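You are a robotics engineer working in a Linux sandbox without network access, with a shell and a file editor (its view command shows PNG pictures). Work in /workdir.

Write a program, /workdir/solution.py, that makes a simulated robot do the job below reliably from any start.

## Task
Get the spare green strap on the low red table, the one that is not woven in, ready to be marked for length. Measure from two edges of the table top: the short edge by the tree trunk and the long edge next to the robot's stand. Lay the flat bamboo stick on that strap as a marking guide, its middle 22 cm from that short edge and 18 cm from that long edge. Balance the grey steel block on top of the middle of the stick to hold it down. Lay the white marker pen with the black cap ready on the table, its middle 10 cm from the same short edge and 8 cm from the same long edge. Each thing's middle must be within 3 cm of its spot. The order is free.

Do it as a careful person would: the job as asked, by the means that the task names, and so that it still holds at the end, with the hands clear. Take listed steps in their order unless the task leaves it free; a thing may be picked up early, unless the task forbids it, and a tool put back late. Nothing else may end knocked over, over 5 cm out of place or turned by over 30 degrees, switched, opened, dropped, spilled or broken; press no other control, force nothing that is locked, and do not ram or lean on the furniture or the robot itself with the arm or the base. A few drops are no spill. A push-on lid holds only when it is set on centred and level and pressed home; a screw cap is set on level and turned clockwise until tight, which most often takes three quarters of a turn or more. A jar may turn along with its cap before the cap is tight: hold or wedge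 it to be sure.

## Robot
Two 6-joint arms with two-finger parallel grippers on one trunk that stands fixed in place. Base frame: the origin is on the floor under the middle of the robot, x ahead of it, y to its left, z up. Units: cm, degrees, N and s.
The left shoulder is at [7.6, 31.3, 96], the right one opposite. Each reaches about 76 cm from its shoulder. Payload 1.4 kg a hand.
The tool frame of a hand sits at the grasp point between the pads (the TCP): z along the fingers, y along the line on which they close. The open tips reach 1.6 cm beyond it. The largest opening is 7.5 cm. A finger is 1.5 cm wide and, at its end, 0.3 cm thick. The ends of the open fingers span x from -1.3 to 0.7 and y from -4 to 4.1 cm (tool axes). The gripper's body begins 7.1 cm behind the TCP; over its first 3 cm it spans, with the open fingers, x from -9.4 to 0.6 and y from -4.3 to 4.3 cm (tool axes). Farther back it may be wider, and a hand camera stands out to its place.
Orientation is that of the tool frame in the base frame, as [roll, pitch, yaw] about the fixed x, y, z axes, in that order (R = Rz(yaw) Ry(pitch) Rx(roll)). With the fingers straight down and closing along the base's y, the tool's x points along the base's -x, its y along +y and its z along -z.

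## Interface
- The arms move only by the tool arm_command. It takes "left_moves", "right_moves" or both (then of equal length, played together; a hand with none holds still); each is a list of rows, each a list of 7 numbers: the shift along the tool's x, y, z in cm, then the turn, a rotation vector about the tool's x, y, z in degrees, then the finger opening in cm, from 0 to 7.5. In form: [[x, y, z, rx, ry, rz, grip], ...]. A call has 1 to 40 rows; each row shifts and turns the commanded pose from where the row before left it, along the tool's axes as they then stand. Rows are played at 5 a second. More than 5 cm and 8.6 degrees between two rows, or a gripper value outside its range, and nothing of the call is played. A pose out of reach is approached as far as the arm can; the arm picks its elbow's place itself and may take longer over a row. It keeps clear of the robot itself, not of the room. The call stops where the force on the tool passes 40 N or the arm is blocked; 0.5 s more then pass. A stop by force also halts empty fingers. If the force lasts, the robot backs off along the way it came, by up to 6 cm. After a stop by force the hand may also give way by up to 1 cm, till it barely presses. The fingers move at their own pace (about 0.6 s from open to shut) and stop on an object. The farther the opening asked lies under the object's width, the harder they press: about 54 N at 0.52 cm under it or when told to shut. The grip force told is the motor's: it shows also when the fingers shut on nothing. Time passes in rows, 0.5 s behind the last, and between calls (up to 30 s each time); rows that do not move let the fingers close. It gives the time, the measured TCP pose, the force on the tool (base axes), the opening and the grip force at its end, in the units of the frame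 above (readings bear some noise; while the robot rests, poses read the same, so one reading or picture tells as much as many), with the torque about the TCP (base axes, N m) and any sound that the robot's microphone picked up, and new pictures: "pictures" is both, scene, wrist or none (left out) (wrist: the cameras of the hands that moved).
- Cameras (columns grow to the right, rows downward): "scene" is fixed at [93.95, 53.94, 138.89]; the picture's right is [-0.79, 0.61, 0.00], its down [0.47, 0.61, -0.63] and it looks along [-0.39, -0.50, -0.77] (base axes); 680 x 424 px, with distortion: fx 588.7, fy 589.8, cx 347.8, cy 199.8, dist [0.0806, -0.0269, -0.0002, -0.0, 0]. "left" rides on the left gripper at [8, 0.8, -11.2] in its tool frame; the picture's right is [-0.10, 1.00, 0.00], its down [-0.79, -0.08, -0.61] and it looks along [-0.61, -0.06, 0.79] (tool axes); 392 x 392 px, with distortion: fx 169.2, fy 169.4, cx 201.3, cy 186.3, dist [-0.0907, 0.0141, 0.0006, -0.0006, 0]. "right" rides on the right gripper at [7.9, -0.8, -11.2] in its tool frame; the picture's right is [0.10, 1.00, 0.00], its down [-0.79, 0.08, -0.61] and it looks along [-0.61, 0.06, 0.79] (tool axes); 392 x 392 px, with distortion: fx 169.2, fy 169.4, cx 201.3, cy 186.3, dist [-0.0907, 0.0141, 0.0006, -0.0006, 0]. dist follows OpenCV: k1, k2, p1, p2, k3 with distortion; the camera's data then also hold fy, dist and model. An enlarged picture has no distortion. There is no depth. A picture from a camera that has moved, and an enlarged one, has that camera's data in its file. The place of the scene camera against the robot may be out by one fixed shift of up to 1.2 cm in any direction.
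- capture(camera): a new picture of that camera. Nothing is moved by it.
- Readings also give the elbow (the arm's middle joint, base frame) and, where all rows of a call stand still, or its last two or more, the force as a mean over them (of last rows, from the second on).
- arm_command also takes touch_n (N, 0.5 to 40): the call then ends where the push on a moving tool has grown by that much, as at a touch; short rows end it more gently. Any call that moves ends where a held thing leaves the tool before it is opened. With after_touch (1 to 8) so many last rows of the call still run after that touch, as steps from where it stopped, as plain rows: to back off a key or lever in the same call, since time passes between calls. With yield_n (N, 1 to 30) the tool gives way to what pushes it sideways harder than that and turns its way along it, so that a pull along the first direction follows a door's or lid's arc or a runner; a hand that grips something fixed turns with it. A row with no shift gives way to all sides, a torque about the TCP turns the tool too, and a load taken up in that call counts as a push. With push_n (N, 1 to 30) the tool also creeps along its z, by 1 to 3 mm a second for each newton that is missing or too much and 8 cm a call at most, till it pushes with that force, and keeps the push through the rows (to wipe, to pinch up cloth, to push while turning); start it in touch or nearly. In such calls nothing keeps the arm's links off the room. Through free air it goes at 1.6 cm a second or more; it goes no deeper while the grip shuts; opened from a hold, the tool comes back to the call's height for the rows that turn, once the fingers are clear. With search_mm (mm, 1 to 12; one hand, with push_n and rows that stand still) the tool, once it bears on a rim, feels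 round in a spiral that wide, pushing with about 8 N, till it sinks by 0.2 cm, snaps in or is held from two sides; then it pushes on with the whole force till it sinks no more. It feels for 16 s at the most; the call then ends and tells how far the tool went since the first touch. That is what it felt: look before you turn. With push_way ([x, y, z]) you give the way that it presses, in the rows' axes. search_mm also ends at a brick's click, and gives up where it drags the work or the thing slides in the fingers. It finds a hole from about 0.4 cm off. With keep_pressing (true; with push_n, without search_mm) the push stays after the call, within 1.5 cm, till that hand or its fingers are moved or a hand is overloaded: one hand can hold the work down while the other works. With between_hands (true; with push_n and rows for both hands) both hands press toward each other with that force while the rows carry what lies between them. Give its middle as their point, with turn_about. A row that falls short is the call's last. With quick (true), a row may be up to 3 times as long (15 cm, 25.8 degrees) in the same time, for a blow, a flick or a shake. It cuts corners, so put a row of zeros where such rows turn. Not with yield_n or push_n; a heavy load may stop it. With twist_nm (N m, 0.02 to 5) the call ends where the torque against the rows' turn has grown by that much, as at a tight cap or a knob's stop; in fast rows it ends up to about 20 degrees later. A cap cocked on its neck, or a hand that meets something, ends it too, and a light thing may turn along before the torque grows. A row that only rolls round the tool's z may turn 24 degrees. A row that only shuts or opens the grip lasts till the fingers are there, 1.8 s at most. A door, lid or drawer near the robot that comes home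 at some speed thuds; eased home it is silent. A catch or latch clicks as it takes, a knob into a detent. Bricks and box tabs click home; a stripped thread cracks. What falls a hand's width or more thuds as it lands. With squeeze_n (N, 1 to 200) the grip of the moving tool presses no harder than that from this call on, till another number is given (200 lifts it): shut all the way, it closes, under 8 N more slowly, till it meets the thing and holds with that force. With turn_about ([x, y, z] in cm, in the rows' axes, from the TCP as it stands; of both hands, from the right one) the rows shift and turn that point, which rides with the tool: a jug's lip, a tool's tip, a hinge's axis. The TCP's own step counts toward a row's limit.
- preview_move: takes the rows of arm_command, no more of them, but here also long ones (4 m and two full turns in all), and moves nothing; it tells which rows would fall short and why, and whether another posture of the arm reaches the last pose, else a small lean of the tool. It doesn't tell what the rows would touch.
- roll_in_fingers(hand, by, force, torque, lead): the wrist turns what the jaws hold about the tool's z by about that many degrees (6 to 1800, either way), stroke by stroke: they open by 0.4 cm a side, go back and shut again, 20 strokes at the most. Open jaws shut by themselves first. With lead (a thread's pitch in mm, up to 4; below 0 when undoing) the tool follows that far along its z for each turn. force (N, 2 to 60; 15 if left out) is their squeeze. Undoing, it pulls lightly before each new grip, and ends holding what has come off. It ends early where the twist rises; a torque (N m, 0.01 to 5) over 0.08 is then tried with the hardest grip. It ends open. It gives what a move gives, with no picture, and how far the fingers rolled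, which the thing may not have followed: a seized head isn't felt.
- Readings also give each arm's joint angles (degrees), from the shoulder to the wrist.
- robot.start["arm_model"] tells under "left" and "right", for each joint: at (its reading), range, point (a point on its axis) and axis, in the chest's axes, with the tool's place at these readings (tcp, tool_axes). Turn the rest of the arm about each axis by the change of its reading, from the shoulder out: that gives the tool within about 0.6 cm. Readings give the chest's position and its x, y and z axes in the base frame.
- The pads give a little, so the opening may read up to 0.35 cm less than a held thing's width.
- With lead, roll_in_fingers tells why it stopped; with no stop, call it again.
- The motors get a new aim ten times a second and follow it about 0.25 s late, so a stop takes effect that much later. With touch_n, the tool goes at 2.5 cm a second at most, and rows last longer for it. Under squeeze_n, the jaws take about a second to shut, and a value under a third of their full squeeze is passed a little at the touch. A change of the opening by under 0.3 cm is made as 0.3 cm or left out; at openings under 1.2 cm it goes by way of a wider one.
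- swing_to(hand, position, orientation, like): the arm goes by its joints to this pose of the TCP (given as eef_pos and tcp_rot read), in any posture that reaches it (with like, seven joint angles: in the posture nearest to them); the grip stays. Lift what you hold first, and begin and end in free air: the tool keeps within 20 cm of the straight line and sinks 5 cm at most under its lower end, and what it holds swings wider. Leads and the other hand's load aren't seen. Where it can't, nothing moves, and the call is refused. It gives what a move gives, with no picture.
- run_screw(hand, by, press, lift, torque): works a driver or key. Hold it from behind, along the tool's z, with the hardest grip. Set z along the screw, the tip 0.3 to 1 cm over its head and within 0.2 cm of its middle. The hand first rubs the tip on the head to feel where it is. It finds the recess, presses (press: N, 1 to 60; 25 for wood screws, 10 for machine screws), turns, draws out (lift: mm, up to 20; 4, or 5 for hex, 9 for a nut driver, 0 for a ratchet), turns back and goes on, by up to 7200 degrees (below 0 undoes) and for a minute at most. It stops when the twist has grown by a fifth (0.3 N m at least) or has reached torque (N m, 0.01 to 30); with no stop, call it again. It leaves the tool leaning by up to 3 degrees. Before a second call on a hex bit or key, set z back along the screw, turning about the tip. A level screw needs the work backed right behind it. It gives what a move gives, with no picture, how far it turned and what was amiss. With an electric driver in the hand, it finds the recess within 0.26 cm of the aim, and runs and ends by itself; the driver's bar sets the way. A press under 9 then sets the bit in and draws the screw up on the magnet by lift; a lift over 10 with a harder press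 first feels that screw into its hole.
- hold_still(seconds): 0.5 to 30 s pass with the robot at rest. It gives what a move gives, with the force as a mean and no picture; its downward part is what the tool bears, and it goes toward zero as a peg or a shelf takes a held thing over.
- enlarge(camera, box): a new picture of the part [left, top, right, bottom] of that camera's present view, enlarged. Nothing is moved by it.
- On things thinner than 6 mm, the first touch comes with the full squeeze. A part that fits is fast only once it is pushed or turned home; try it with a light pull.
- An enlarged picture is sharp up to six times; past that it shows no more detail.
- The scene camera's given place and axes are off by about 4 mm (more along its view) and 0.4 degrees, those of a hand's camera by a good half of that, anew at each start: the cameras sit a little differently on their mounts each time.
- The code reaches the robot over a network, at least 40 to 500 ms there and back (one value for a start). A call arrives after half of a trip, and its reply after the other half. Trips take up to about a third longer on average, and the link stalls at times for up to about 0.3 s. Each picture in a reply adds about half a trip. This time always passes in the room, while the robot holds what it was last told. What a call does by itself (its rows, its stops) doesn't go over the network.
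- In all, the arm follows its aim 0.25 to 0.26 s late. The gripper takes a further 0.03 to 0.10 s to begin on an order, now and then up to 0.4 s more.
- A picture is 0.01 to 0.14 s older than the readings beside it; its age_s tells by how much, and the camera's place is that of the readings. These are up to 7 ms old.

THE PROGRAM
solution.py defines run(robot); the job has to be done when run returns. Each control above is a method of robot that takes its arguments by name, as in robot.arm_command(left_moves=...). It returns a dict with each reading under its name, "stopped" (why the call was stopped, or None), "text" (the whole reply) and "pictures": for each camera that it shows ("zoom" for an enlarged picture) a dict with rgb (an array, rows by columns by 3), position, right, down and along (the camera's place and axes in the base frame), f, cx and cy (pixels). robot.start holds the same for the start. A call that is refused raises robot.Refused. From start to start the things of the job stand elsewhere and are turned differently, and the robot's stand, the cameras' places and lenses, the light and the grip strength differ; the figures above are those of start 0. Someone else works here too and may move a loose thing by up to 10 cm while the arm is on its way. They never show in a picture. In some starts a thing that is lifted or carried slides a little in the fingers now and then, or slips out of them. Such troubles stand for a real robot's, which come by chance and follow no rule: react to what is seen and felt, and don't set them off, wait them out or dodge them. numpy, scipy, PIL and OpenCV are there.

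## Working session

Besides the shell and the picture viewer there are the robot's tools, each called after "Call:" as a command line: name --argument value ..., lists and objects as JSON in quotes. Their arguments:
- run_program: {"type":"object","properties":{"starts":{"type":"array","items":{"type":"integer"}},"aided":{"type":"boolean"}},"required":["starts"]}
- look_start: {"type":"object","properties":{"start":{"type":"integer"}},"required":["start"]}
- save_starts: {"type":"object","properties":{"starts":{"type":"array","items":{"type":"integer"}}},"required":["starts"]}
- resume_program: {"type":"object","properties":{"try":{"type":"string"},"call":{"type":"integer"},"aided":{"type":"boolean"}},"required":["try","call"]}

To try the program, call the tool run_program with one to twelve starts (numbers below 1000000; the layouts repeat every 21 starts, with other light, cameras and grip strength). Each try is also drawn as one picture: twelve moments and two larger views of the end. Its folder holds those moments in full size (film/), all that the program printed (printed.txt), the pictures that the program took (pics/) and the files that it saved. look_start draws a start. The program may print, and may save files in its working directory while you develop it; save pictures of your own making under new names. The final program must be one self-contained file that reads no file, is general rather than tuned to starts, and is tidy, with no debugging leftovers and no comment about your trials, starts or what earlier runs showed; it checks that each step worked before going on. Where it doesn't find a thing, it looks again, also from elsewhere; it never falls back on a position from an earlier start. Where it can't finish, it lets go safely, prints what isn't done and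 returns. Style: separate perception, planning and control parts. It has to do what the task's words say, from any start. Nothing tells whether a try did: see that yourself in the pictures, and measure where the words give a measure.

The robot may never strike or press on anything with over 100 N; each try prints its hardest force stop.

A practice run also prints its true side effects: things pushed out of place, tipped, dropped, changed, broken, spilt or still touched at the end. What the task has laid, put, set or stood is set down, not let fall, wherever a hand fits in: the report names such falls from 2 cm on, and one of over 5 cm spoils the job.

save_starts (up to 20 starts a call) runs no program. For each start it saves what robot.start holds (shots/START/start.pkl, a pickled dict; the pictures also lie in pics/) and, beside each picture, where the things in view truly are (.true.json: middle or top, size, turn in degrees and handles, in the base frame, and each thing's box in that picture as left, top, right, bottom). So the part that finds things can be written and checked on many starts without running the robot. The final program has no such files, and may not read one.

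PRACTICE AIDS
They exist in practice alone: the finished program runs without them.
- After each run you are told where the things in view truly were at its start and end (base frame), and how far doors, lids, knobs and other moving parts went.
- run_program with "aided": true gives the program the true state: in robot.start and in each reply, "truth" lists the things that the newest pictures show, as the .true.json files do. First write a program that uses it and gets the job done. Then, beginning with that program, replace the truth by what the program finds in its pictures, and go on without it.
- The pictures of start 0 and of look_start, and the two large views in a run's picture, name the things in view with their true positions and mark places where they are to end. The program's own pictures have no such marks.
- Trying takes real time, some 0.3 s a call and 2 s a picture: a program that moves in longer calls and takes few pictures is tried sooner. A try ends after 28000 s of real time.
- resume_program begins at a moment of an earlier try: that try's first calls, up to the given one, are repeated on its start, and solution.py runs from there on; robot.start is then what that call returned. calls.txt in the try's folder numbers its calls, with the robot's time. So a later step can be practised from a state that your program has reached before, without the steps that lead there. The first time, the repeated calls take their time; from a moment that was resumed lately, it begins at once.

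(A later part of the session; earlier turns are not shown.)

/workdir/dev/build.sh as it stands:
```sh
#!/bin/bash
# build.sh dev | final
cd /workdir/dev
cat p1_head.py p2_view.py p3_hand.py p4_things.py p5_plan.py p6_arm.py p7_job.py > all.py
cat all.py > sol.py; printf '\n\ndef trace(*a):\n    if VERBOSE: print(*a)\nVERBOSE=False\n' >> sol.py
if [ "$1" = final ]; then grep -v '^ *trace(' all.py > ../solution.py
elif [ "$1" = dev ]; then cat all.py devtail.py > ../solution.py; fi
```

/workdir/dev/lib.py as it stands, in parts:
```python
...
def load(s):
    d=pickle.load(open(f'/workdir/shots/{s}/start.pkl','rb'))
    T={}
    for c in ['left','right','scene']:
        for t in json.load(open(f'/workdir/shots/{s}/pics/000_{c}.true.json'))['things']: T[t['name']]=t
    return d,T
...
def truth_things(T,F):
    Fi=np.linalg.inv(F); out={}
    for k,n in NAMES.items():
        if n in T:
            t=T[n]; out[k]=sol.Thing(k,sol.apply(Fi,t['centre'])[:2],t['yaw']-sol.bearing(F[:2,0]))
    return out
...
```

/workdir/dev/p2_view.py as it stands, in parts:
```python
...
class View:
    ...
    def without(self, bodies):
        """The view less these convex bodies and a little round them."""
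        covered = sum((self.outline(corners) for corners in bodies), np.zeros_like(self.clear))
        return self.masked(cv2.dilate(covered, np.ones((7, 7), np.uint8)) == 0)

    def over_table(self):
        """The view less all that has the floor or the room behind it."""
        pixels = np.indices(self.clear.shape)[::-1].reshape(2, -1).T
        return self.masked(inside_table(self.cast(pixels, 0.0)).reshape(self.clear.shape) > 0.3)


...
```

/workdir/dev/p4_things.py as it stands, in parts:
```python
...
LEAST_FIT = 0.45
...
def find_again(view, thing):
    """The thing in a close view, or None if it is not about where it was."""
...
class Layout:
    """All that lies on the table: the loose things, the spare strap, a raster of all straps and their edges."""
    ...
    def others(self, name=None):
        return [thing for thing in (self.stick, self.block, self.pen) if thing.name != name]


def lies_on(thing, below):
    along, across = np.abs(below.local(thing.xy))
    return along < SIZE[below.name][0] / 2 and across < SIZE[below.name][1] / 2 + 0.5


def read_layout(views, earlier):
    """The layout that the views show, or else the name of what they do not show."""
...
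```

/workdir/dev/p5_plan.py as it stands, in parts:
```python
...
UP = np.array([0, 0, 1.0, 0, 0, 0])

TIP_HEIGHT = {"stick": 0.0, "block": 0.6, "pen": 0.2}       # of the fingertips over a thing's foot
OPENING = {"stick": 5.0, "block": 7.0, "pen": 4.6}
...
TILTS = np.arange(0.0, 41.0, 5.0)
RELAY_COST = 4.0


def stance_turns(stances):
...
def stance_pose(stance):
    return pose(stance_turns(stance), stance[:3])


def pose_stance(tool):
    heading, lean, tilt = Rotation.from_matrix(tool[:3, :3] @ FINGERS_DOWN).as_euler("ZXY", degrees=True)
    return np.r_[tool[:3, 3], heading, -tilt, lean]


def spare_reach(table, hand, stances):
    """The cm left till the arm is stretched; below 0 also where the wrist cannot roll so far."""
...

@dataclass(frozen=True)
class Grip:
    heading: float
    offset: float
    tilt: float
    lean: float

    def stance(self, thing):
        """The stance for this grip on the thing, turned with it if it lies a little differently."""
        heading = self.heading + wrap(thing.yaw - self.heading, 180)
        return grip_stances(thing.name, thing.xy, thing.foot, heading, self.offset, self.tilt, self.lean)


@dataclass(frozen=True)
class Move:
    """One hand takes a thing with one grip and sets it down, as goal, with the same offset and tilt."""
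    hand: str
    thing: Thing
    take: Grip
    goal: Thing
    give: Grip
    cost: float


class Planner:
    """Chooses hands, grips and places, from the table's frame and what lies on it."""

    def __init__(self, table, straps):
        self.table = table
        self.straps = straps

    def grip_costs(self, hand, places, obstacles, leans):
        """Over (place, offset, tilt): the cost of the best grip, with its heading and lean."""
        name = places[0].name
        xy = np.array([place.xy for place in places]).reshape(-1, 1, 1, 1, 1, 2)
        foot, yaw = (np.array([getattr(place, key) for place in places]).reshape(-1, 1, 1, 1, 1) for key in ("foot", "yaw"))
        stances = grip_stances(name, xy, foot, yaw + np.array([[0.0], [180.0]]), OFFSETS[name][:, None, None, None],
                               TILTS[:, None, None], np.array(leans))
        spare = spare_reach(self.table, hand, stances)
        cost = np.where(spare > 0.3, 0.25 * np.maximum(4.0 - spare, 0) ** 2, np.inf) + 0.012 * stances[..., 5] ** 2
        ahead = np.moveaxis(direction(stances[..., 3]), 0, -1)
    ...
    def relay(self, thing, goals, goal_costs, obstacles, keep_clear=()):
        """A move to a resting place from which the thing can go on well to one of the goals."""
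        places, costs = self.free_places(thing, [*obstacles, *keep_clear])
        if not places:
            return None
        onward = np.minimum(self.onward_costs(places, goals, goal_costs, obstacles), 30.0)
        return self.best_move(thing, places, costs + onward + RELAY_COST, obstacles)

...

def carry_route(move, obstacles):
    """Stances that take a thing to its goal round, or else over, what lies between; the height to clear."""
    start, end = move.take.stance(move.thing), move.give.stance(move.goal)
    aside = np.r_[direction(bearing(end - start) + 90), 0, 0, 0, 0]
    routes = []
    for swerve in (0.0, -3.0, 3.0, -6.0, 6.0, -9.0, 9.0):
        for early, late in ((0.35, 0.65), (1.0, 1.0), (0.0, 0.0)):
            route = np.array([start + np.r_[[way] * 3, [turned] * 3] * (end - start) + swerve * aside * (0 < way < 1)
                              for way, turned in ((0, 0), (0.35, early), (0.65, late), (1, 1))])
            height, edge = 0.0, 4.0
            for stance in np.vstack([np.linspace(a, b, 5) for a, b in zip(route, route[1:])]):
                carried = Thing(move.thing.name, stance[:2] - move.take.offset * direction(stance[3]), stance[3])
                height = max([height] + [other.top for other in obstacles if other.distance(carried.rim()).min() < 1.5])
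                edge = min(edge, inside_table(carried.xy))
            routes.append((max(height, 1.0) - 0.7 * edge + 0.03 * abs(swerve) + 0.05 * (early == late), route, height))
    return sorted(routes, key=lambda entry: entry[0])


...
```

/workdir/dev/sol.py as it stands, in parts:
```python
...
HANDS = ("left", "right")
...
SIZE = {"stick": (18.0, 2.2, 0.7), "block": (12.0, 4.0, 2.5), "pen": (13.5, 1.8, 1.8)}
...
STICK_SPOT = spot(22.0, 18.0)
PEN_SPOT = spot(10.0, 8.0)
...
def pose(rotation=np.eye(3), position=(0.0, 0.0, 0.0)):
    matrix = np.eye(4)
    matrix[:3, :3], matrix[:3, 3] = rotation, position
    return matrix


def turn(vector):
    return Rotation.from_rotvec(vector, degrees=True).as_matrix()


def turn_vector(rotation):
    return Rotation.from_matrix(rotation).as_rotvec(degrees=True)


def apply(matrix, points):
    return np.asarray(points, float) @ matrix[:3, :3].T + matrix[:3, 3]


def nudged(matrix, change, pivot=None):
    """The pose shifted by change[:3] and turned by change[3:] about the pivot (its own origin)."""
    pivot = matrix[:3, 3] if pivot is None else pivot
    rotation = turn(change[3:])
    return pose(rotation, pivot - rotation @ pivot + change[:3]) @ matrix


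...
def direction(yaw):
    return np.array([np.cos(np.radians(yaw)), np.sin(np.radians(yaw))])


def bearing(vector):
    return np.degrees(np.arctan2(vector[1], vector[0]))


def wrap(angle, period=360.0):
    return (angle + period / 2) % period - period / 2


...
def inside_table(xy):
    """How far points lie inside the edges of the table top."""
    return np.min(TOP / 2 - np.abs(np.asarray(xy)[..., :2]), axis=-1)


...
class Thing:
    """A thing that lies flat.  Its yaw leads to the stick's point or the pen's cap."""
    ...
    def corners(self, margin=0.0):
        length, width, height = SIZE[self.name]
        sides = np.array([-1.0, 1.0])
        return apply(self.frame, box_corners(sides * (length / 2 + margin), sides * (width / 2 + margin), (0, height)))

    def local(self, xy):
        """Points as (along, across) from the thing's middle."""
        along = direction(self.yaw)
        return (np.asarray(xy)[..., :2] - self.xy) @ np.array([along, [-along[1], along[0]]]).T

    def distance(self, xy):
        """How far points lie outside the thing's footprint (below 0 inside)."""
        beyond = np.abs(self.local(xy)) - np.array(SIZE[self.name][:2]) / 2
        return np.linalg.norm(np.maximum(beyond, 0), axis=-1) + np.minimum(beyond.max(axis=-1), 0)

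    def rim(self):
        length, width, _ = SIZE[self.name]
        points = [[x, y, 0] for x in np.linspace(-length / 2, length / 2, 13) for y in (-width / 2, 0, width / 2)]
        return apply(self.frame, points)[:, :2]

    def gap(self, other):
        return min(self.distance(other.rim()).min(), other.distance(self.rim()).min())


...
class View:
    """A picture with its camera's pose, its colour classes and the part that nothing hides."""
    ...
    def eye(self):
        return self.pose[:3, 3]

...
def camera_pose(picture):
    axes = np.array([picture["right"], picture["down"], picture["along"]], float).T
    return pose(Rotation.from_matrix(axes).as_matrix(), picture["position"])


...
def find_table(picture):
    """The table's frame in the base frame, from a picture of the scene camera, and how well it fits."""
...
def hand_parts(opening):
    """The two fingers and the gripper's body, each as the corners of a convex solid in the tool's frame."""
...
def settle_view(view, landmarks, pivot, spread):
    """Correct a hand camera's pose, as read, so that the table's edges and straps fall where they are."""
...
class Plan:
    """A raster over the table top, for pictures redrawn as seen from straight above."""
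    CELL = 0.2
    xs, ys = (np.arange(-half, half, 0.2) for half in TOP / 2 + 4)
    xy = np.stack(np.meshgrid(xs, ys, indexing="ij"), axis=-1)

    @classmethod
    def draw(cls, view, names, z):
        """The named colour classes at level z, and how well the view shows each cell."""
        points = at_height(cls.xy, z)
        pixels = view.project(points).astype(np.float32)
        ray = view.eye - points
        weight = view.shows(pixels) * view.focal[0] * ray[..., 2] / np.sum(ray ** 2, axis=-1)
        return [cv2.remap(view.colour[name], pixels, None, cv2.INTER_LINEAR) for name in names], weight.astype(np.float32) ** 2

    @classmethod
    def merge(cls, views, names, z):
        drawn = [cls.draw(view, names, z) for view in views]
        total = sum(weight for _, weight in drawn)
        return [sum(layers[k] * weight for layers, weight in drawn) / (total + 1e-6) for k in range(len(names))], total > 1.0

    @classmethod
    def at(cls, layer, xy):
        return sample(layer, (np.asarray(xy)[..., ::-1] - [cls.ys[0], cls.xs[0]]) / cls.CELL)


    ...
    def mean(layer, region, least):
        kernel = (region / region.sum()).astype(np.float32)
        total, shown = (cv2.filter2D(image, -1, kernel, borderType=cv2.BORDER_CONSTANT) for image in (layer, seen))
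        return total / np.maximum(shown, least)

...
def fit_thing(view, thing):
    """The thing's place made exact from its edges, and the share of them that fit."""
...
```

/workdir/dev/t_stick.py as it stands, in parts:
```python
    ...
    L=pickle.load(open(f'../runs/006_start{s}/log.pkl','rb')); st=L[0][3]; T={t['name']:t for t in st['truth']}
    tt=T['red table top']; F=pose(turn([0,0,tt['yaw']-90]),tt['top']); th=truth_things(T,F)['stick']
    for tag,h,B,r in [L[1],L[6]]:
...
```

```bash
cd /workdir/dev; python3 - <<'E'
s=open('p5_plan.py').read()
i=s.index('def carry_route')
s=s[:i]+'''@dataclass(frozen=True)
class Load:
    """A thing in a hand, as it was when the tool stood at the stance."""
    thing: Thing
    stance: np.ndarray

    def at(self, stance):
        turned = stance[3] - self.stance[3]
        xy = stance[:2] + turn([0, 0, turned])[:2, :2] @ (self.thing.xy - self.stance[:2])
        return Thing(self.thing.name, xy, self.thing.yaw + turned, self.thing.foot + stance[2] - self.stance[2])

    def stance_for(self, goal, heading):
        """The stance, with about this heading, that holds the thing at the goal."""
        heading += wrap(goal.yaw - self.thing.yaw - heading + self.stance[3], 180)
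        stance = np.r_[self.stance[:3], heading, self.stance[4], 0.0]
        there = self.at(stance)
        return stance + np.r_[goal.xy - there.xy, goal.foot - there.foot, 0, 0, 0]


def carry_route(table, hand, load, end, obstacles):
    """Stances that take a load to above the end stance: low, over the table, round what is high if they can."""
    start = load.stance
    aside = np.r_[direction(bearing(end - start) + 90), 0, 0, 0, 0]
    count = int(max(np.linalg.norm((end - start)[:2]) / 6.0, abs(end[3] - start[3]) / 20.0)) + 1
    shares, ways = np.linspace(0, 1, 3 * count + 1)[:, None], (0, 0.35, 0.65, 1)
    routes = []
    for swerve in (0.0, -3.0, 3.0, -6.0, 6.0, -9.0, 9.0):
        for turns in (ways, (0, 1, 1, 1), (0, 0, 0, 1)):
            route = start + shares * (end - start) + np.interp(shares, ways, (0, swerve, swerve, 0)) * aside
            route[:, 3] = start[3] + np.interp(shares[:, 0], ways, turns) * (end[3] - start[3])
            carried = [load.at(stance) for stance in route]
            foot = max([CARRY_HEIGHT] + [other.top + 1.8 for other in obstacles for thing in carried
                                         if other.distance(thing.rim()).min() < 1.5])
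            route[:, 2] = start[2] + foot - load.thing.foot
            edge = min(4.0, min(inside_table(thing.xy) for thing in carried))
            short = np.maximum(1.0 - spare_reach(table, hand, route), 0).max()
            routes.append((foot - 0.7 * edge + 2 * short + 0.03 * abs(swerve) + 0.1 * (turns != ways), route[::3]))
    return min(routes, key=lambda entry: entry[0])[1]


def on_the_way(thing, goal):
    """The places that a thing sweeps over on the straight way to its goal."""
    return [Thing(thing.name, thing.xy + share * (goal.xy - thing.xy), thing.yaw + share * wrap(goal.yaw - thing.yaw, 180))
            for share in (0.25, 0.5, 0.75, 1.0)]


def stick_goal(strap):
    """Along the spare strap and on it, as near to the stick's spot as the strap passes."""
    off = strap.xy - STICK_SPOT
    return Thing("stick", STICK_SPOT + off * min(1.0, 2.2 / max(np.linalg.norm(off), 1e-6)), strap.yaw, strap.top)


def undone(layout, strict):
    """The things that do not yet lie as they should.  strict asks for a margin that is worth a second go."""
    stick, block, goal = layout.stick, layout.block, stick_goal(layout.strap)
    weighted = lies_on(block, stick)
    fussy = strict and not weighted
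    laid = (np.linalg.norm(stick.xy - STICK_SPOT) < 2.6 and abs(wrap(stick.yaw - goal.yaw, 180)) < (6 if fussy else 15)
            and np.all(np.abs(goal.local(stick.xy)) < ((1.6, 0.55) if fussy else (2.4, 1.1))))
    balanced = laid and weighted and np.all(np.abs(stick.local(block.xy)) < (2.3, 1.1))
    ready = np.linalg.norm(layout.pen.xy - PEN_SPOT) < (1.7 if strict else 2.5)
    return [name for name, done in (("stick", laid), ("block", balanced), ("pen", ready)) if not done]


def next_move(planner, layout, name):
    """The next move toward getting the named thing in place, or None where none is possible."""
    stick, block, pen = layout.others()
    pen_goals = [Thing("pen", PEN_SPOT, yaw) for yaw in np.arange(0.0, 180.0, 10.0)]
    pen_costs = np.array([0.6 * max(4.0 - inside_table(goal.rim()).min(), 0) for goal in pen_goals])
    laid = stick_goal(layout.strap) if name == "stick" else stick
    block_goals = [Thing("block", laid.xy, laid.yaw, laid.top)]
    if name == "stick":
        if block.gap(laid) < 2.5 or block.gap(stick) < 0.5:
            return planner.relay(block, block_goals, [0.0], [stick, pen], keep_clear=on_the_way(stick, laid))
        if pen.gap(laid) < 2.5 or pen.gap(stick) < 0.3:
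            return planner.relay(pen, pen_goals, pen_costs, [stick, block], keep_clear=[laid])
        return planner.bring(stick, [laid], [0.0], [block, pen])
    if name == "block":
        if pen.gap(block_goals[0]) < 2.0:
            return planner.relay(pen, pen_goals, pen_costs, [stick, block], keep_clear=block_goals)
        return planner.bring(block, block_goals, [0.0], [pen], keep_clear=[stick])
    return planner.bring(pen, pen_goals, pen_costs, [stick, block])
'''
s=s.replace('TIP_HEIGHT = {"stick": 0.0, "block": 0.6, "pen": 0.2} ','TIP_HEIGHT = {"stick": 0.0, "block": 0.6, "pen": 0.3} ')
s=s.replace('RELAY_COST = 4.0\n','RELAY_COST = 4.0\nCARRY_HEIGHT = 3.0\n')
open('p5_plan.py','w').write(s)
E
cat > p6_arm.py <<'E'


# ------------------------------------------------------------------ control

STIFFNESS = (80.0, 64.0, 1.0, 100.0, 7.5, 8.0, 8.0)         # of the joints, N m a radian
WIDE_OPEN = 7.5


class Interrupted(Exception):
    """A step did not go as planned; the table has to be looked at anew."""


class Stuck(Exception):
    """The job cannot go on."""


def read_pose(reply, hand):
    return pose(Rotation.from_euler("xyz", reply[hand + "_tcp_rot"], degrees=True).as_matrix(), reply[hand + "_eef_pos"])


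class Arm:
    """One arm, steered in true stances over the table.

    The motors are told aim plus boost, where boost makes up for the sag under a load.
    The reading trails the aim.  error is the truth less the reading, as last seen by the hand's camera."""

    def __init__(self, robot, hand):
        self.robot, self.hand = robot, hand
        self.reply = robot.start
        self.mount = np.linalg.inv(read_pose(robot.start, hand)) @ camera_pose(robot.start["pictures"][hand])
        self.table = np.eye(4)
        self.aim = self.reading
        self.boost, self.error = np.zeros(6), np.zeros(6)
        self.weight = 0.0
        self.opening = WIDE_OPEN
        self.located = False

    def refer_to(self, table):
        self.aim = pose_stance(np.linalg.inv(table) @ self.table @ stance_pose(self.aim))
        self.table = table

    @property
    def reading(self):
        return pose_stance(np.linalg.inv(self.table) @ read_pose(self.reply, self.hand))

    @property
    def stance(self):
        return self.reading + self.error

    @property
    def width(self):
        return self.reply[self.hand + "_grip_width"]

    def needed_boost(self):
        """The change of aim that bends each joint's spring just enough to bear the weight in the hand."""
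        start = self.robot.start
        model = start["arm_model"][self.hand]
        tool = read_pose(self.reply, self.hand)
        link, bends = pose(np.array(start["chest axes"]).T, start["chest position"]), []
        for axis, point, at, angle, stiffness in zip(model["axis"], model["point"], model["at"],
                                                     self.reply[self.hand + "_joint angles"], STIFFNESS):
            axis, point = link[:3, :3] @ axis, apply(link, point)
            torque = self.weight * np.cross(axis, tool[:3, 3] - point)[2] / 100
            bends.append((np.r_[0, 0, 0, axis * np.degrees(torque / stiffness)], point))
            link = nudged(link, np.r_[0, 0, 0, axis * (angle - at)], point)
        for bend, point in reversed(bends):
            tool = nudged(tool, bend, point)
        return pose_stance(np.linalg.inv(self.table) @ tool) - self.reading

    def send(self, aims, opening=None, speed=3.0, rest=0, **options):
        """Lead the aim through these stances, starting and ending gently; speed is in cm a row."""
        boost = self.needed_boost()
        knots = np.array([self.aim + self.boost, *(aim + boost for aim in aims)])
        self.aim, self.boost = aims[-1], boost
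        self.opening = self.opening if opening is None else opening
        rows = [[*step, float(self.opening)] for step in tool_steps(knots, speed) + [[0.0] * 6] * rest]
        for first in range(0, len(rows), 40):
            self.reply = self.robot.arm_command(**{self.hand + "_moves": rows[first:first + 40]}, **options)
            short = any("out of reach" in key for key in self.reply)
            trace("send", self, short)
            if short or self.reply["stopped"]:
                self.aim = self.reading
            if self.reply["stopped"]:
                raise Interrupted(self.reply["stopped"])
            if short:
                return

    def go(self, *stances, opening=None):
        """Travel through true stances, as near as the soft joints come unaided."""
        self.send([stance - self.error for stance in stances], opening)

    def shift(self, change, opening=None, speed=1.5):
        self.send([self.aim + change], opening, speed)

    def approach(self, stance, opening=None, speed=1.5):
        """Move the aim by what the tool lacks of the stance, which makes up for friction."""
        self.shift(stance - self.stance, opening, speed)

    def line_up(self, stance, slack):
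        """Approach the stance till the tool is within slack of it across the heading."""
        for _ in range(4):
            if abs((stance - self.stance)[:2] @ direction(stance[3] + 90)) < slack:
                return
            self.approach(stance)

    def grip(self, opening, rest=4, **options):
        self.send([self.aim], opening, rest=rest, **options)

    def bear(self, weight):
        """Take up a weight, or hand it over to what lies below, without moving the tool."""
        self.weight = weight
        self.send([self.aim], speed=1.2)

    def look(self, landmarks=None, things=()):
        """The hand camera's view of the table top, and whether the camera could be located in it.

        Where it could, the error is renewed.  The things are those that may hide the landmarks."""
        view = View(self.robot.capture(camera=self.hand)["pictures"][self.hand])
        read = pose_stance(np.linalg.inv(self.table) @ view.pose @ np.linalg.inv(self.mount))
        tool = stance_pose(read + self.error)
        view.pose = tool @ self.mount
        view = view.without([apply(tool, part) for part in hand_parts(self.width)])
        spread = np.array([0.8, 0.8, 0.6, 2.0, 2.0, 2.0] if self.located else [1.3, 1.3, 1.3, 3.5, 3.5, 3.5])
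        camera, quality = settle_view(view.without([thing.corners(0.2) for thing in things]), landmarks, tool[:3, 3], spread)
        if quality > LEAST_FIT:
            view.pose, self.located = camera, True
            self.error = pose_stance(camera @ np.linalg.inv(self.mount)) - read
        trace("look", self, quality, view)
        return view.over_table(), quality > LEAST_FIT


def tool_steps(knots, speed):
    """Shifts and turns, each in the tool's axes, that lead smoothly through the stances."""
    legs = np.diff(knots, axis=0)
    length = np.r_[0, np.cumsum(np.maximum(np.linalg.norm(legs[:, :3], axis=1) / speed,
                                           np.abs(legs[:, 3:]).sum(axis=1) / min(2.4 * speed, 7.5)) + 1e-6)]
    count = int(np.ceil(length[-1])) + (2 if length[-1] > 1 else 0)
    pace = np.cumsum(np.minimum(np.minimum(np.arange(1, count + 1), np.arange(count, 0, -1)), 2))
    stances = np.array([np.interp(np.r_[0, pace] * length[-1] / pace[-1], length, part) for part in knots.T]).T
    steps = [np.linalg.inv(stance_pose(before)) @ stance_pose(after) for before, after in zip(stances, stances[1:])]
    return [[*step[:3, 3].tolist(), *turn_vector(step[:3, :3]).tolist()] for step in steps]
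E
cat > p7_job.py <<'E'


# ------------------------------------------------------------------ the job

PARKED = {"left": (30.0, 35.0, 78.0), "right": (30.0, -35.0, 78.0)}         # in the base frame
LOOKOUTS = [{"left": (-15, 19, 23, 0, 10, 0), "right": (-15, -15, 23, 0, 10, 0)},
            {"left": (-12, 24, 18, -30, 10, 0), "right": (-12, -22, 18, 30, 10, 0)},
            {"left": (-19, 8, 26, 15, 0, 0), "right": (-19, -20, 26, 0, 0, 0)}]
WEIGHT = {"stick": 0.0, "block": 9.2, "pen": 0.0}
SQUEEZE = {"stick": 30.0, "block": 200.0, "pen": 30.0}
HELD_WIDTH = {"stick": (1.3, 2.6), "block": (3.4, 4.5), "pen": (1.2, 2.3)}
FIRST_OPENING = {"stick": 3.2, "block": WIDE_OPEN, "pen": 4.0}
MOST_MOVES, FUSSY_MOVES = 18, 8
TASKS = {"stick": "the bamboo stick does not lie at its spot on the spare strap",
         "block": "the steel block is not balanced on the stick", "pen": "the marker pen does not lie at its spot"}


class Job:
    """Looks the table over, makes the move that is most needed, and so on till nothing is left to do."""

    def __init__(self, robot):
        self.robot = robot
        self.arms = {hand: Arm(robot, hand) for hand in HANDS}
        self.table = self.layout = self.load = None
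        self.undone = list(TASKS)

    def work(self):
        self.locate_table()
        for count in range(MOST_MOVES + 1):
            try:
                self.survey()
                self.undone = undone(self.layout, strict=count < FUSSY_MOVES)
                trace("layout", self.layout, self.undone)
                if not self.undone or count == MOST_MOVES:
                    return
                self.perform(self.choose_move())
            except (Interrupted, self.robot.Refused) as reason:
                print(f"Looking again: {reason}")

    def locate_table(self):
        table, quality = find_table(self.robot.start["pictures"]["scene"])
        for _ in range(2):
            if quality < LEAST_FIT:
                for arm in self.arms.values():
                    self.park(arm)
                table, quality = find_table(self.robot.capture(camera="scene")["pictures"]["scene"])
        if quality < LEAST_FIT / 2:
            raise Stuck("the red table is not to be seen")
        self.table = table
        for arm in self.arms.values():
            arm.refer_to(table)

    def park(self, arm):
        arm.go(np.r_[apply(np.linalg.inv(arm.table), PARKED[arm.hand]), 0.0, 10.0, 0.0])

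    def survey(self):
        """Look the table over with both hands' cameras, from further lookouts if something is not seen."""
        views, found = [], "table"
        for lookouts in LOOKOUTS:
            for hand, arm in self.arms.items():
                arm.go(np.array(lookouts[hand], float), opening=WIDE_OPEN)
            views += [view for view, located in (arm.look() for arm in self.arms.values()) if located]
            found = read_layout(views, self.layout) if views else found
            if isinstance(found, Layout):
                self.layout = found
                return
        raise Stuck(f"the {found} is not to be seen")

    def choose_move(self):
        planner = Planner(self.table, self.layout.straps)
        for name in self.undone:
            if name != "block" or "stick" not in self.undone:
                move = next_move(planner, self.layout, name)
                trace("move", move)
                if move:
                    return move
        raise Stuck("what is left to move is out of reach")

    def perform(self, move):
        arm = self.arms[move.hand]
        for other in self.arms.values():
            if other is not arm:
                self.park(other)
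        try:
            self.take(arm, move)
            origin = self.load
            if not self.bring(arm, move.goal, move.give.heading):
                self.bring(arm, origin.thing, origin.stance[3], supported=False)
                raise Interrupted(f"what the {move.thing.name} is to lie on is not where it was")
        finally:
            self.let_go(arm, move.thing.name)

    def look(self, arm):
        things = self.layout.others(self.load.thing.name) + [self.load.at(arm.stance)] if self.load else self.layout.others()
        return arm.look(self.layout.landmarks, things)[0]

    def take(self, arm, move):
        """Come down on the thing, looking at it twice on the way, and pinch it."""
        thing, name = move.thing, move.thing.name
        stance = move.take.stance(thing)
        arm.go(stance + 13.0 * UP, stance + 5.5 * UP)
        for height in (SIZE[name][2] + 1.2, 0.9):
            thing = find_again(self.look(arm), thing)
            if thing is None:
                raise Interrupted(f"the {name} is not where it was")
            stance = move.take.stance(thing)
            arm.approach(stance + height * UP, OPENING[name])
        arm.approach(stance - 0.2 * (name == "stick") * UP)
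        trace("truth", "before grip", thing)
        if arm.stance[2] > stance[2] + 0.9:
            raise Interrupted(f"the fingers did not get down beside the {name}")
        arm.grip(0.0, rest=6, squeeze_n=SQUEEZE[name])
        if not self.holds(arm, name):
            raise Interrupted(f"the fingers did not shut on the {name}")
        stance = arm.stance
        ahead = direction(stance[3])
        self.load = Load(Thing(name, stance[:2] + ahead * ((thing.xy - stance[:2]) @ ahead), stance[3], thing.foot), stance)
        arm.bear(WEIGHT[name])
        trace("truth", "gripped", self.load.at(arm.stance))

    @staticmethod
    def holds(arm, name):
        least, most = HELD_WIDTH[name]
        return arm.opening == 0.0 and least < arm.width < most

    def bring(self, arm, goal, heading, supported=True):
        """Carry the load to the goal and set it down; False if what it is to lie on is not there."""
        name = goal.name
        self.load = Load(self.load.at(arm.stance), arm.stance)
        route = carry_route(self.table, arm.hand, self.load, self.load.stance_for(goal, heading), self.layout.others(name))
        for stance in (route[0], *route):
            arm.approach(stance, speed=2.0)
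            if not self.holds(arm, name):
                raise Interrupted(f"the {name} slipped out of the fingers")
        support = {"stick": self.layout.strap, "block": self.layout.stick}.get(name) if supported and goal.foot else None
        for height in (1.6, 0.8):
            view = self.look(arm)
            held, quality = fit_thing(view, self.load.at(arm.stance), yaw_spread=2.0)
            trace("truth", "held", held, quality, self.load.at(arm.stance))
            if quality > LEAST_FIT:
                self.load = Load(held, arm.stance)
            if support:
                seen, quality = fit_thing(view.without([self.load.at(arm.stance).corners(0.2)]), support, yaw_spread=1.0)
                trace("support", seen, quality, support)
                if quality > LEAST_FIT:
                    goal, support = replace(goal, xy=goal.xy + seen.xy - support.xy, yaw=goal.yaw + seen.yaw - support.yaw), seen
                elif name == "block" and height > 1:
                    return False
            stance = self.load.stance_for(goal, heading)
            arm.approach(stance + height * UP)
        if support:
            arm.line_up(stance + 0.8 * UP, slack=0.15)
        trace("truth", "over", self.load.at(arm.stance), goal)
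        self.set_down(arm, stance)
        return True

    def set_down(self, arm, stance):
        """The last of the way down: a heavy load sinks as the arm relaxes, a light one is led just into touch."""
        arm.approach(stance + (0.3 if arm.weight else -0.3) * UP, speed=0.7)
        arm.bear(0.0)
        trace("truth", "down", self.load.at(arm.stance))
        self.load = None

    def let_go(self, arm, name):
        """Set down what is still held, open the fingers without dragging a strap along, and rise."""
        try:
            if self.load and self.holds(arm, name):
                self.set_down(arm, arm.stance - self.load.at(arm.stance).foot * UP)
        finally:
            if arm.weight:
                arm.aim, arm.boost, arm.weight = arm.aim + arm.boost * (not self.reply_stopped(arm)), np.zeros(6), 0.0
            self.load = None
            arm.grip(max(FIRST_OPENING[name], arm.opening))
            trace("truth", "opened")
            arm.shift(2.0 * UP)
            arm.shift(10.0 * UP, max(OPENING[name], arm.opening), speed=2.5)
            trace("truth", "risen")

    @staticmethod
    def reply_stopped(arm):
        return bool(arm.reply["stopped"])


def run(robot):
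    job = Job(robot)
    try:
        job.work()
    except (Stuck, Interrupted, robot.Refused) as reason:
        print(f"Stopped: {reason}")
    for name in job.undone:
        print(f"Not done: {TASKS[name]}.")
    if not job.undone:
        print("Done: the stick lies on the spare strap, the block is balanced on it and the pen lies ready.")
E
cat > devtail.py <<'E'


# ---- development only
import pickle as _pickle
np.set_printoptions(precision=2, suppress=True, linewidth=250)
_out = open('out.txt', 'w'); _log = []; _G = {}
_NAMES = {'stick': 'bamboo packing stick', 'block': 'steel weight', 'pen': 'marker pen'}
def _fmt(a):
    if isinstance(a, Thing): return f"{a.name}({a.xy[0]:.2f},{a.xy[1]:.2f} y{a.yaw:.1f} f{a.foot:.2f})"
    if isinstance(a, (float, np.floating)): return f"{a:.2f}"
    if isinstance(a, tuple): return "[" + " ".join(map(_fmt, a)) + "]"
    if isinstance(a, Layout): return " ".join(map(_fmt, (a.stick, a.block, a.pen, a.strap)))
    if isinstance(a, Grip): return f"h{a.heading:.0f} o{a.offset:.1f} t{a.tilt:.0f} l{a.lean:.0f}"
    if isinstance(a, Move): return f"{a.hand} {_fmt(a.thing)} {_fmt(a.take)} -> {_fmt(a.goal)} {_fmt(a.give)} cost {a.cost:.1f}"
    return str(a)
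def _truth():
    robot = _G['robot']
    if 'truth' not in robot.start: return ''
    tt = [t for t in robot.start['truth'] if t['name'] == 'red table top'][0]
    Fi = np.linalg.inv(pose(turn([0, 0, tt['yaw'] - 90]), tt['top'])); o = []
    for t in robot.capture(camera='scene')['truth']:
        for k, n in _NAMES.items():
            if t['name'] == n:
                c = apply(Fi, t['centre']); o.append(f"{k[0]}({c[0]:.1f},{c[1]:.1f} y{t['yaw']+2:.0f} f{c[2]-SIZE[k][2]/2:.2f} t{t['tilt']})")
        if 'spare' in t['name']:
            c = apply(Fi, t['corners'])[:, :2]; a, b = c[:2].mean(0), c[2:].mean(0)
            if np.linalg.norm(a - b) < 5: a, b = c[[0, 3]].mean(0), c[[1, 2]].mean(0)
            y = wrap(bearing(b - a), 180); o.append(f"strap(off {(a - STICK_SPOT) @ direction(y + 90):.2f} y{y:.1f})")
    return '\n      TRUE ' + ' '.join(o)
def trace(tag, *a):
    if tag == 'send':
        arm, short = a; r = arm.reply; _G['t'] = r['time_s']
        line = f"  send {arm.hand[0]} {arm.stance} lag {arm.reading - arm.aim} w{arm.width:.2f} F{np.round(r[arm.hand + '_ft_force'])}" + (" SHORT" if short else "") + (f" STOP {r['stopped'][:150]}" if r['stopped'] else "")
        _log.append(('send', arm.hand, arm.aim + arm.boost, arm.weight, arm.table, {k: v for k, v in r.items() if k.startswith(arm.hand)}))
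    elif tag == 'look':
        arm, q, v = a; _G['n'] = _G.get('n', 0) + 1
        line = f"  look#{_G['n']} {arm.hand[0]} q{q:.2f} err {arm.error}"
        _log.append(('look', arm.hand, _G['n'], dict(rgb=v.rgb, focal=v.focal, centre=v.centre, lens=v.lens, pose=v.pose, clear=v.clear), arm.stance, arm.width))
    else:
        line = f"{tag} " + " ".join(map(_fmt, a))
        if tag == 'layout': line = f"[{_G.get('t', 0):.0f}s] " + line; _log.append(('layout', {k: (vars(v) if not isinstance(v, np.ndarray) else v.astype(np.float16)) for k, v in vars(a[0]).items()}))
        if tag in ('truth', 'layout'): line += _truth()
    print(line, file=_out, flush=True)
_run = run
def run(robot):
    _G['robot'] = robot
    try: _run(robot)
    finally: _pickle.dump(_log, open('log.pkl', 'wb'))
E
./build.sh dev; python3 -c "import sol" && cat > t_plan.py <<'E'
from lib import *; import time
from sol import *
straps=np.load('straps.npy')
for s in range(21):
    d,T=load(s); tt=T['red table top']; F=pose(turn([0,0,tt['yaw']-90]),tt['top']); th=truth_things(T,F)
    P=Planner(F,straps); out=[]; t0=time.time(); L=Layout(th['stick'],th['block'],th['pen'],Thing('strap',STICK_SPOT,21.),straps,None)
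    for k in range(8):
        u=undone(L,True)
        if not u: break
        m=next_move(P,L,u[0])
        if m is None: out.append('NONE'); break
        sp=[float(spare_reach(F,m.hand,g.stance(t))) for g,t in ((m.take,m.thing),(m.give,m.goal))]
        ld=Load(replace(m.thing,yaw=m.take.stance(m.thing)[3]),m.take.stance(m.thing)); r=carry_route(F,m.hand,ld,ld.stance_for(m.goal,m.give.heading),L.others(m.thing.name))
        out.append(f"{m.hand[0].upper()}{m.thing.name[0]} o{m.take.offset:.0f} t{m.take.tilt:.0f} l{m.take.lean:.0f} h{m.take.heading:.0f}>{m.give.heading:.0f} @{m.goal.xy[0]:.0f},{m.goal.xy[1]:.0f} s{sp[0]:.1f},{sp[1]:.1f},{spare_reach(F,m.hand,r).min():.1f} c{ld.at(r[0]).foot:.1f}")
        setattr(L,m.thing.name,m.goal)
    print(s,' | '.join(out),round(time.time()-t0),flush=True)
E
python3 t_plan.py
```

```text
0 Lb o0 t20 l0 h-88>-90 @-16,20 s4.5,12.6,5.5 c3.0 | Ls o-4 t35 l0 h2>21 @-4,10 s3.8,3.1,4.2 c3.0 | Rb o0 t30 l0 h90>21 @-4,10 s3.9,4.2,5.0 c3.0 | Rp o-2 t30 l0 h-88>60 @-14,22 s15.9,4.4,5.5 c3.0 1
1 Lb o0 t25 l8 h-88>-90 @-16,18 s3.8,10.5,4.8 c3.0 | Ls o-6 t40 l0 h2>21 @-4,10 s3.6,0.4,1.5 c3.0 | Rb o0 t25 l0 h90>21 @-4,10 s7.1,5.1,5.8 c3.0 | Rp o0 t25 l0 h-88>60 @-14,22 s17.7,4.7,5.8 c3.0 3
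2 Ls o0 t25 l0 h2>0 @-8,14 s4.1,3.6,2.4 c3.0 | Rs o0 t25 l0 h0>21 @-4,10 s4.2,4.6,5.3 c3.0 | Rb o0 t30 l0 h92>21 @-4,10 s3.3,6.7,4.4 c3.0 | Rp o0 t25 l0 h92>60 @-14,22 s11.9,4.7,5.8 c3.0 2
3 Rb o0 t20 l0 h92>0 @-8,-2 s7.5,7.5,8.6 c3.0 | Rs o-3 t30 l0 h2>21 @-4,10 s3.4,6.8,4.5 c3.0 | Rb o0 t30 l0 h0>21 @-4,10 s10.7,4.6,5.4 c3.0 | Rp o0 t25 l0 h92>60 @-14,22 s13.9,4.2,5.3 c3.0 1
4 Ls o-2 t25 l0 h2>-90 @-12,18 s7.0,3.5,4.5 c3.0 | Rs o-3 t35 l0 h90>21 @-4,10 s3.4,6.3,4.6 c3.0 | Rb o0 t35 l0 h92>21 @-4,10 s8.7,4.2,5.0 c3.0 | Rp o-2 t30 l0 h-88>60 @-14,22 s10.4,4.2,5.4 c3.0 2
5 Lb o0 t20 l0 h-88>-90 @-16,18 s4.5,11.9,5.6 c3.0 | Ls o-4 t40 l0 h2>21 @-4,10 s3.4,3.7,4.6 c3.0 | Rb o0 t30 l0 h90>21 @-4,10 s5.2,4.2,5.0 c3.0 | Rp o0 t30 l0 h-88>60 @-14,22 s3.2,3.0,4.1 c3.0 1
6 Rs o-6 t35 l0 h2>21 @-4,10 s1.3,14.8,2.4 c3.0 | Rb o0 t20 l0 h92>21 @-4,10 s9.9,5.3,6.1 c3.0 | Rp o0 t20 l0 h-88>60 @-14,22 s18.4,6.1,7.2 c3.0 2
7 Rb o0 t15 l0 h92>0 @-12,-2 s11.8,14.3,13.0 c3.0 | Ls o-2 t25 l0 h2>21 @-4,10 s11.8,3.7,4.8 c3.0 | Rb o0 t20 l0 h0>21 @-4,10 s15.8,4.6,5.3 c3.0 | Rp o0 t25 l0 h-88>60 @-14,22 s11.2,4.3,5.4 c3.0 1
8 Ls o-4 t35 l0 h2>21 @-4,10 s3.2,6.4,4.4 c3.0 | Lb o0 t30 l0 h-88>21 @-4,10 s16.2,3.9,4.7 c3.0 | Rp o-2 t35 l-7 h92>60 @-14,22 s3.1,2.4,3.6 c3.0 0
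9 Rb o0 t20 l0 h92>0 @-12,-2 s7.5,15.8,8.6 c3.0 | Ls o-2 t25 l0 h2>21 @-4,10 s17.0,3.7,4.8 c3.0 | Rb o0 t20 l0 h0>21 @-4,10 s15.8,4.6,5.3 c3.0 | Rp o0 t25 l0 h-88>60 @-14,22 s19.6,4.3,5.4 c3.0 1
10 Rb o0 t20 l0 h92>0 @-12,-2 s8.7,15.3,9.8 c3.0 | Rs o-6 t40 l0 h2>21 @-4,10 s0.9,15.8,2.1 c3.0 | Rb o0 t20 l0 h0>21 @-4,10 s15.3,5.3,6.1 c3.0 | Rp o0 t20 l0 h-88>60 @-14,22 s18.8,6.1,7.2 c3.0 3
11 Rb o0 t20 l0 h92>15 @-6,0 s4.2,6.7,5.2 c3.0 | Ls o-4 t35 l0 h2>21 @-4,10 s4.6,3.1,4.2 c3.0 | Rb o0 t30 l0 h15>21 @-4,10 s10.0,4.2,5.0 c3.0 | Rp o-2 t30 l0 h-88>60 @-14,22 s13.7,4.4,5.5 c3.0 1
12 Ls o-3 t30 l0 h2>15 @-8,12 s9.9,3.7,4.8 c3.0 | Rs o-2 t20 l0 h15>21 @-4,10 s5.7,4.1,5.2 c3.0 | Rb o0 t25 l0 h92>21 @-4,10 s4.5,5.1,5.6 c3.0 | Rp o0 t25 l0 h-88>60 @-14,22 s13.2,4.7,5.8 c3.0 2
13 Rb o0 t20 l0 h92>15 @-6,0 s3.9,8.5,4.9 c3.0 | Rs o-6 t40 l0 h2>21 @-4,10 s2.3,13.8,3.5 c3.0 | Rb o0 t25 l0 h15>21 @-4,10 s10.2,5.1,5.8 c3.0 | Rp o0 t25 l7 h-88>60 @-14,22 s3.7,4.7,4.7 c3.0 1
14 Lb o0 t30 l8 h-88>60 @-14,20 s3.1,5.2,4.1 c3.0 | Ls o-6 t40 l0 h2>21 @-4,10 s3.2,1.2,2.2 c3.0 | Rb o0 t40 l0 h60>21 @-4,10 s3.8,3.2,4.1 c3.0 | Rp o-2 t35 l14 h-88>60 @-14,22 s3.2,2.7,3.9 c3.0 3
15 Ls o-3 t40 l0 h2>-90 @-8,18 s2.3,4.7,3.5 c3.0 | Rs o-2 t25 l0 h90>21 @-4,10 s4.1,8.0,5.2 c3.0 | Rb o0 t20 l0 h92>21 @-4,10 s8.3,5.3,6.1 c3.0 | Rp o0 t20 l0 h-88>60 @-14,22 s11.2,6.1,7.2 c3.0 2
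16 Rb o0 t20 l0 h92>0 @-12,-2 s11.1,17.9,12.3 c3.0 | Ls o-6 t35 l0 h2>21 @-4,10 s11.4,2.6,3.6 c3.0 | Rb o0 t20 l0 h0>21 @-4,10 s17.9,7.2,8.0 c3.0 | Rp o0 t20 l0 h-88>60 @-14,22 s21.3,6.1,7.2 c3.0 1
17 Lb o0 t20 l0 h-88>-90 @-16,18 s11.7,15.8,12.9 c3.0 | Ls o-4 t35 l0 h2>21 @-4,10 s3.2,6.0,4.3 c3.0 | Rb o0 t20 l0 h90>21 @-4,10 s5.7,4.6,5.3 c3.0 | Rp o0 t25 l0 h92>60 @-14,22 s21.0,4.3,5.4 c3.0 1
18 Ls o-6 t40 l0 h2>21 @-4,10 s3.1,0.4,1.5 c3.0 | Rb o0 t35 l-8 h92>21 @-4,10 s2.8,8.2,3.9 c3.0 | Rp o0 t25 l0 h92>60 @-14,22 s15.8,4.7,5.8 c3.0 2
19 Ls o-3 t30 l0 h2>30 @-2,22 s3.7,3.6,4.6 c3.0 | Rs o-2 t25 l0 h30>21 @-4,10 s4.2,12.0,5.3 c3.0 | Rb o0 t20 l0 h92>21 @-4,10 s11.5,9.5,10.4 c3.0 | Rp o0 t20 l0 h-88>60 @-14,22 s10.9,9.5,10.6 c3.0 2
20 Rb o0 t20 l0 h92>0 @-10,-2 s4.6,8.1,5.6 c3.0 | Ls o-4 t35 l0 h2>15 @-8,16 s3.5,4.6,4.7 c3.0 | Rs o-3 t30 l0 h15>21 @-4,10 s4.2,4.9,5.3 c3.0 | Rb o0 t35 l0 h0>21 @-4,10 s12.5,4.2,5.0 c3.0 | Rp o-2 t30 l7 h-88>60 @-14,22 s5.0,4.2,5.4 c3.0 3
```

```bash
cd /workdir/dev; python3 - <<'E'
s=open('p7_job.py').read()
s=s.replace('''            if arm.weight:
                arm.aim, arm.boost, arm.weight = arm.aim + arm.boost * (not self.reply_stopped(arm)), np.zeros(6), 0.0
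''','''            arm.write_off_load()
''')
s=s.replace('''
    @staticmethod
    def reply_stopped(arm):
        return bool(arm.reply["stopped"])
''','')
open('p7_job.py','w').write(s)
s=open('p6_arm.py').read()
s=s.replace('''    def look(self, landmarks''','''    def write_off_load(self):
        """A weight that has left the hand lets the arm spring up to where the motors are told to be."""
        if self.weight:
            self.aim, self.boost, self.weight = self.reading, np.zeros(6), 0.0

    def look(self, landmarks''')
open('p6_arm.py','w').write(s)
E
./build.sh dev
```

```text
(no output)
```

Call:
run_program --starts '[2,0]' --aided true

```text
start 2: the program ran to its end; ended at 243 s after 154 calls; force stops 0; side effects: none; picture: runs/008_start2/film.png
truly, at the start (base frame, cm): bamboo packing stick middle [53.2, 9.2, 52.3], turned -180.0 degrees; red table top top [55.0, -15.0, 52.0], turned 88.0 degrees; steel weight middle [39.6, 11.3, 53.2], turned 90.0 degrees; marker pen middle [42.4, -32.9, 53.0], turned 90.0 degrees; spare strap on the red table middle [49.5, -5.3, 52.1], its own corners [[36.2, -10.7, 52.0], [60.9, -2.4, 52.0], [73.4, 4.6, 52.3], [24.5, -11.7, 52.4]], 100% lying open; second long strap on the red table middle [58.7, -25.8, 52.1], its own corners [[34.4, -30.6, 52.2], [83.4, -24.1, 52.3], [78.7, -22.9, 52.1], [50.7, -25.5, 52.1]], 100% lying open; low table middle [55.0, -15.0, 26.0], turned 88.0 degrees; fourth long strap on the red table middle [61.1, -21.5, 52.1], its own corners [[37.5, -23.4, 52.1], [84.8, -21.3, 51.9], [84.8, -19.8, 51.9], [37.5, -21.9, 52.1]], 100% lying open; far cross strap on the red table middle [61.8, -28.8, 52.2], its own corners [[63.4, -41.5, 52.0], [62.4, -18.7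, 52.2], [59.2, -2.0, 52.2], [60.7, -55.5, 52.7]], 100% lying open; first long strap on the red table middle [62.6, -26.9, 52.1], its own corners [[39.7, -30.3, 52.0], [85.7, -25.3, 51.5], [85.6, -23.8, 51.5], [39.6, -28.8, 52.0]], 100% lying open; third long strap on the red table middle [64.2, -23.3, 52.6], its own corners [[42.4, -25.6, 52.7], [86.2, -23.8, 52.8], [76.5, -22.0, 52.8], [49.3, -23.3, 52.6]], 100% lying open; middle cross strap on the red table middle [64.8, -25.7, 52.1], its own corners [[65.9, -45.3, 52.1], [64.9, -6.0, 52.3], [63.4, -6.1, 52.3], [64.4, -45.3, 52.1]], 100% lying open; near cross strap on the red table middle [68.0, -22.9, 52.3], its own corners [[70.5, -41.6, 52.1], [67.1, -3.3, 52.2], [64.2, 3.2, 54.1], [69.1, -49.4, 52.9]], 100% lying open
truly, at the end (base frame, cm): bamboo packing stick middle [51.6, -4.8, 52.4], turned -162.0 degrees; red table top top [55.0, -15.0, 52.0], turned 88.0 degrees; steel weight middle [53.2, -4.3, 54.0], turned 16.0 degrees; marker pen middle [42.2, 7.4, 52.8], turned 59.0 degrees; second long strap on the red table middle [58.7, -25.8, 52.1], its own corners [[34.4, -30.6, 52.1], [83.4, -24.1, 52.3], [78.7, -22.9, 52.1], [50.7, -25.5, 52.1]], 100% lying open; far cross strap on the red table middle [61.8, -28.8, 52.2], its own corners [[63.4, -41.5, 52.0], [62.4, -18.7, 52.2], [59.1, -2.0, 52.1], [60.7, -55.6, 52.7]], 100% lying open; fourth long strap on the red table middle [61.1, -21.5, 52.1], its own corners [[37.5, -23.4, 52.1], [84.8, -21.3, 51.9], [84.8, -19.8, 51.9], [37.5, -21.9, 52.1]], 100% lying open; first long strap on the red table middle [62.6, -26.9, 52.1], its own corners [[39.7, -30.3, 52.0], [85.7, -25.3, 51.5], [85.6, -23.8, 51.5], [39.6, -28.8, 52.0]], 100% lying open; third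 long strap on the red table middle [64.2, -23.3, 52.6], its own corners [[42.4, -25.6, 52.7], [86.2, -23.8, 52.8], [76.5, -22.0, 52.8], [49.3, -23.3, 52.6]], 100% lying open; low table middle [55.0, -15.0, 26.0], turned 88.0 degrees; spare strap on the red table middle [49.1, -5.3, 52.1], its own corners [[35.9, -11.1, 52.0], [60.4, -2.2, 52.0], [72.7, 5.2, 52.3], [24.2, -12.4, 52.4]], 100% lying open; middle cross strap on the red table middle [64.8, -25.7, 52.1], its own corners [[65.9, -45.3, 52.1], [64.9, -6.0, 52.3], [63.4, -6.1, 52.3], [64.4, -45.3, 52.1]], 100% lying open; near cross strap on the red table middle [68.0, -22.9, 52.3], its own corners [[70.5, -41.6, 52.1], [67.1, -3.3, 52.2], [64.2, 3.2, 54.1], [69.1, -49.4, 52.9]], 100% lying open
Done: the stick lies on the spare strap, the block is balanced on it and the pen lies ready.

start 0: the program ran to its end; ended at 302 s after 156 calls; force stops 0; side effects: none; picture: runs/008_start0/film.png
truly, at the start (base frame, cm): bamboo packing stick middle [64.2, 15.8, 52.3], turned -180.0 degrees; red table top top [55.0, -10.0, 52.0], turned 88.0 degrees; steel weight middle [47.6, 6.3, 53.2], turned 90.0 degrees; marker pen middle [37.4, -30.3, 52.9], turned 90.0 degrees; second long strap on the red table middle [58.7, -20.8, 52.1], its own corners [[34.4, -25.6, 52.0], [83.4, -19.1, 52.3], [78.7, -17.9, 52.1], [50.7, -20.5, 52.1]], 100% lying open; spare strap on the red table middle [49.5, -0.3, 52.1], its own corners [[36.2, -5.7, 52.0], [60.9, 2.6, 52.0], [73.4, 9.6, 52.3], [24.5, -6.7, 52.4]], 100% lying open; low table middle [55.0, -10.0, 26.0], turned 88.0 degrees; fourth long strap on the red table middle [61.1, -16.6, 52.1], its own corners [[37.5, -18.4, 52.1], [84.8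, -16.4, 51.9], [84.8, -14.9, 51.9], [37.4, -16.9, 52.1]], 100% lying open; far cross strap on the red table middle [61.8, -23.8, 52.2], its own corners [[63.4, -36.5, 52.0], [62.4, -13.7, 52.2], [59.2, 3.0, 52.2], [60.7, -50.6, 52.7]], 100% lying open; first long strap on the red table middle [62.6, -22.0, 52.1], its own corners [[39.7, -25.3, 52.0], [85.7, -20.3, 51.5], [85.6, -18.8, 51.5], [39.5, -23.8, 52.0]], 100% lying open; third long strap on the red table middle [64.2, -18.4, 52.6], its own corners [[42.4, -20.6, 52.7], [86.2, -18.8, 52.8], [76.5, -17.0, 52.8], [49.3, -18.3, 52.7]], 100% lying open; middle cross strap on the red table middle [64.8, -20.7, 52.1], its own corners [[65.9, -40.3, 52.1], [64.8, -1.1, 52.3], [63.4, -1.1, 52.3], [64.4, -40.3, 52.1]], 100% lying open; near cross strap on the red table middle [68.0, -17.9, 52.3], its own corners [[70.5, -36.7, 52.1], [67.1, 1.7, 52.2], [64.2, 8.2, 54.1], [69.1, -44.5, 52.9]], 100% lying open
truly, at the end (base frame, cm): bamboo packing stick middle [51.1, 0.3, 52.4], turned -166.0 degrees; red table top top [55.0, -10.0, 52.0], turned 88.0 degrees; steel weight middle [52.1, 0.3, 54.0], turned 14.0 degrees; marker pen middle [42.2, 12.4, 52.8], turned -121.0 degrees; second long strap on the red table middle [58.7, -20.8, 52.1], its own corners [[34.4, -25.6, 52.1], [83.3, -19.1, 52.3], [78.7, -17.9, 52.1], [50.7, -20.5, 52.1]], 100% lying open; far cross strap on the red table middle [61.8, -23.8, 52.2], its own corners [[63.4, -36.5, 52.0], [62.4, -13.7, 52.2], [59.0, 2.9, 52.1], [60.7, -50.6, 52.7]], 100% lying open; fourth long strap on the red table middle [61.1, -16.6, 52.1], its own corners [[37.5, -18.4, 52.1], [84.8, -16.4, 51.9], [84.7, -14.9, 51.9], [37.4, -16.9, 52.1]], 100% lying open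; first long strap on the red table middle [62.6, -22.0, 52.1], its own corners [[39.7, -25.3, 52.0], [85.7, -20.3, 51.5], [85.6, -18.8, 51.5], [39.5, -23.8, 52.0]], 100% lying open; low table middle [55.0, -10.0, 26.0], turned 88.0 degrees; third long strap on the red table middle [64.2, -18.4, 52.6], its own corners [[42.4, -20.6, 52.7], [86.2, -18.8, 52.8], [76.5, -17.0, 52.8], [49.3, -18.3, 52.7]], 100% lying open; spare strap on the red table middle [49.0, 0.0, 52.1], its own corners [[35.4, -4.7, 52.0], [60.6, 2.2, 52.0], [73.5, 8.5, 52.3], [23.6, -4.9, 52.4]], 100% lying open; middle cross strap on the red table middle [64.8, -20.7, 52.1], its own corners [[65.9, -40.3, 52.1], [64.8, -1.1, 52.3], [63.3, -1.1, 52.3], [64.4, -40.3, 52.1]], 100% lying open; near cross strap on the red table middle [68.0, -17.9, 52.3], its own corners [[70.5, -36.7, 52.1], [67.0, 1.7, 52.2], [64.2, 8.2, 54.1], [69.1, -44.5, 52.9]], 100% lying open
Done: the stick lies on the spare strap, the block is balanced on it and the pen lies ready.
```

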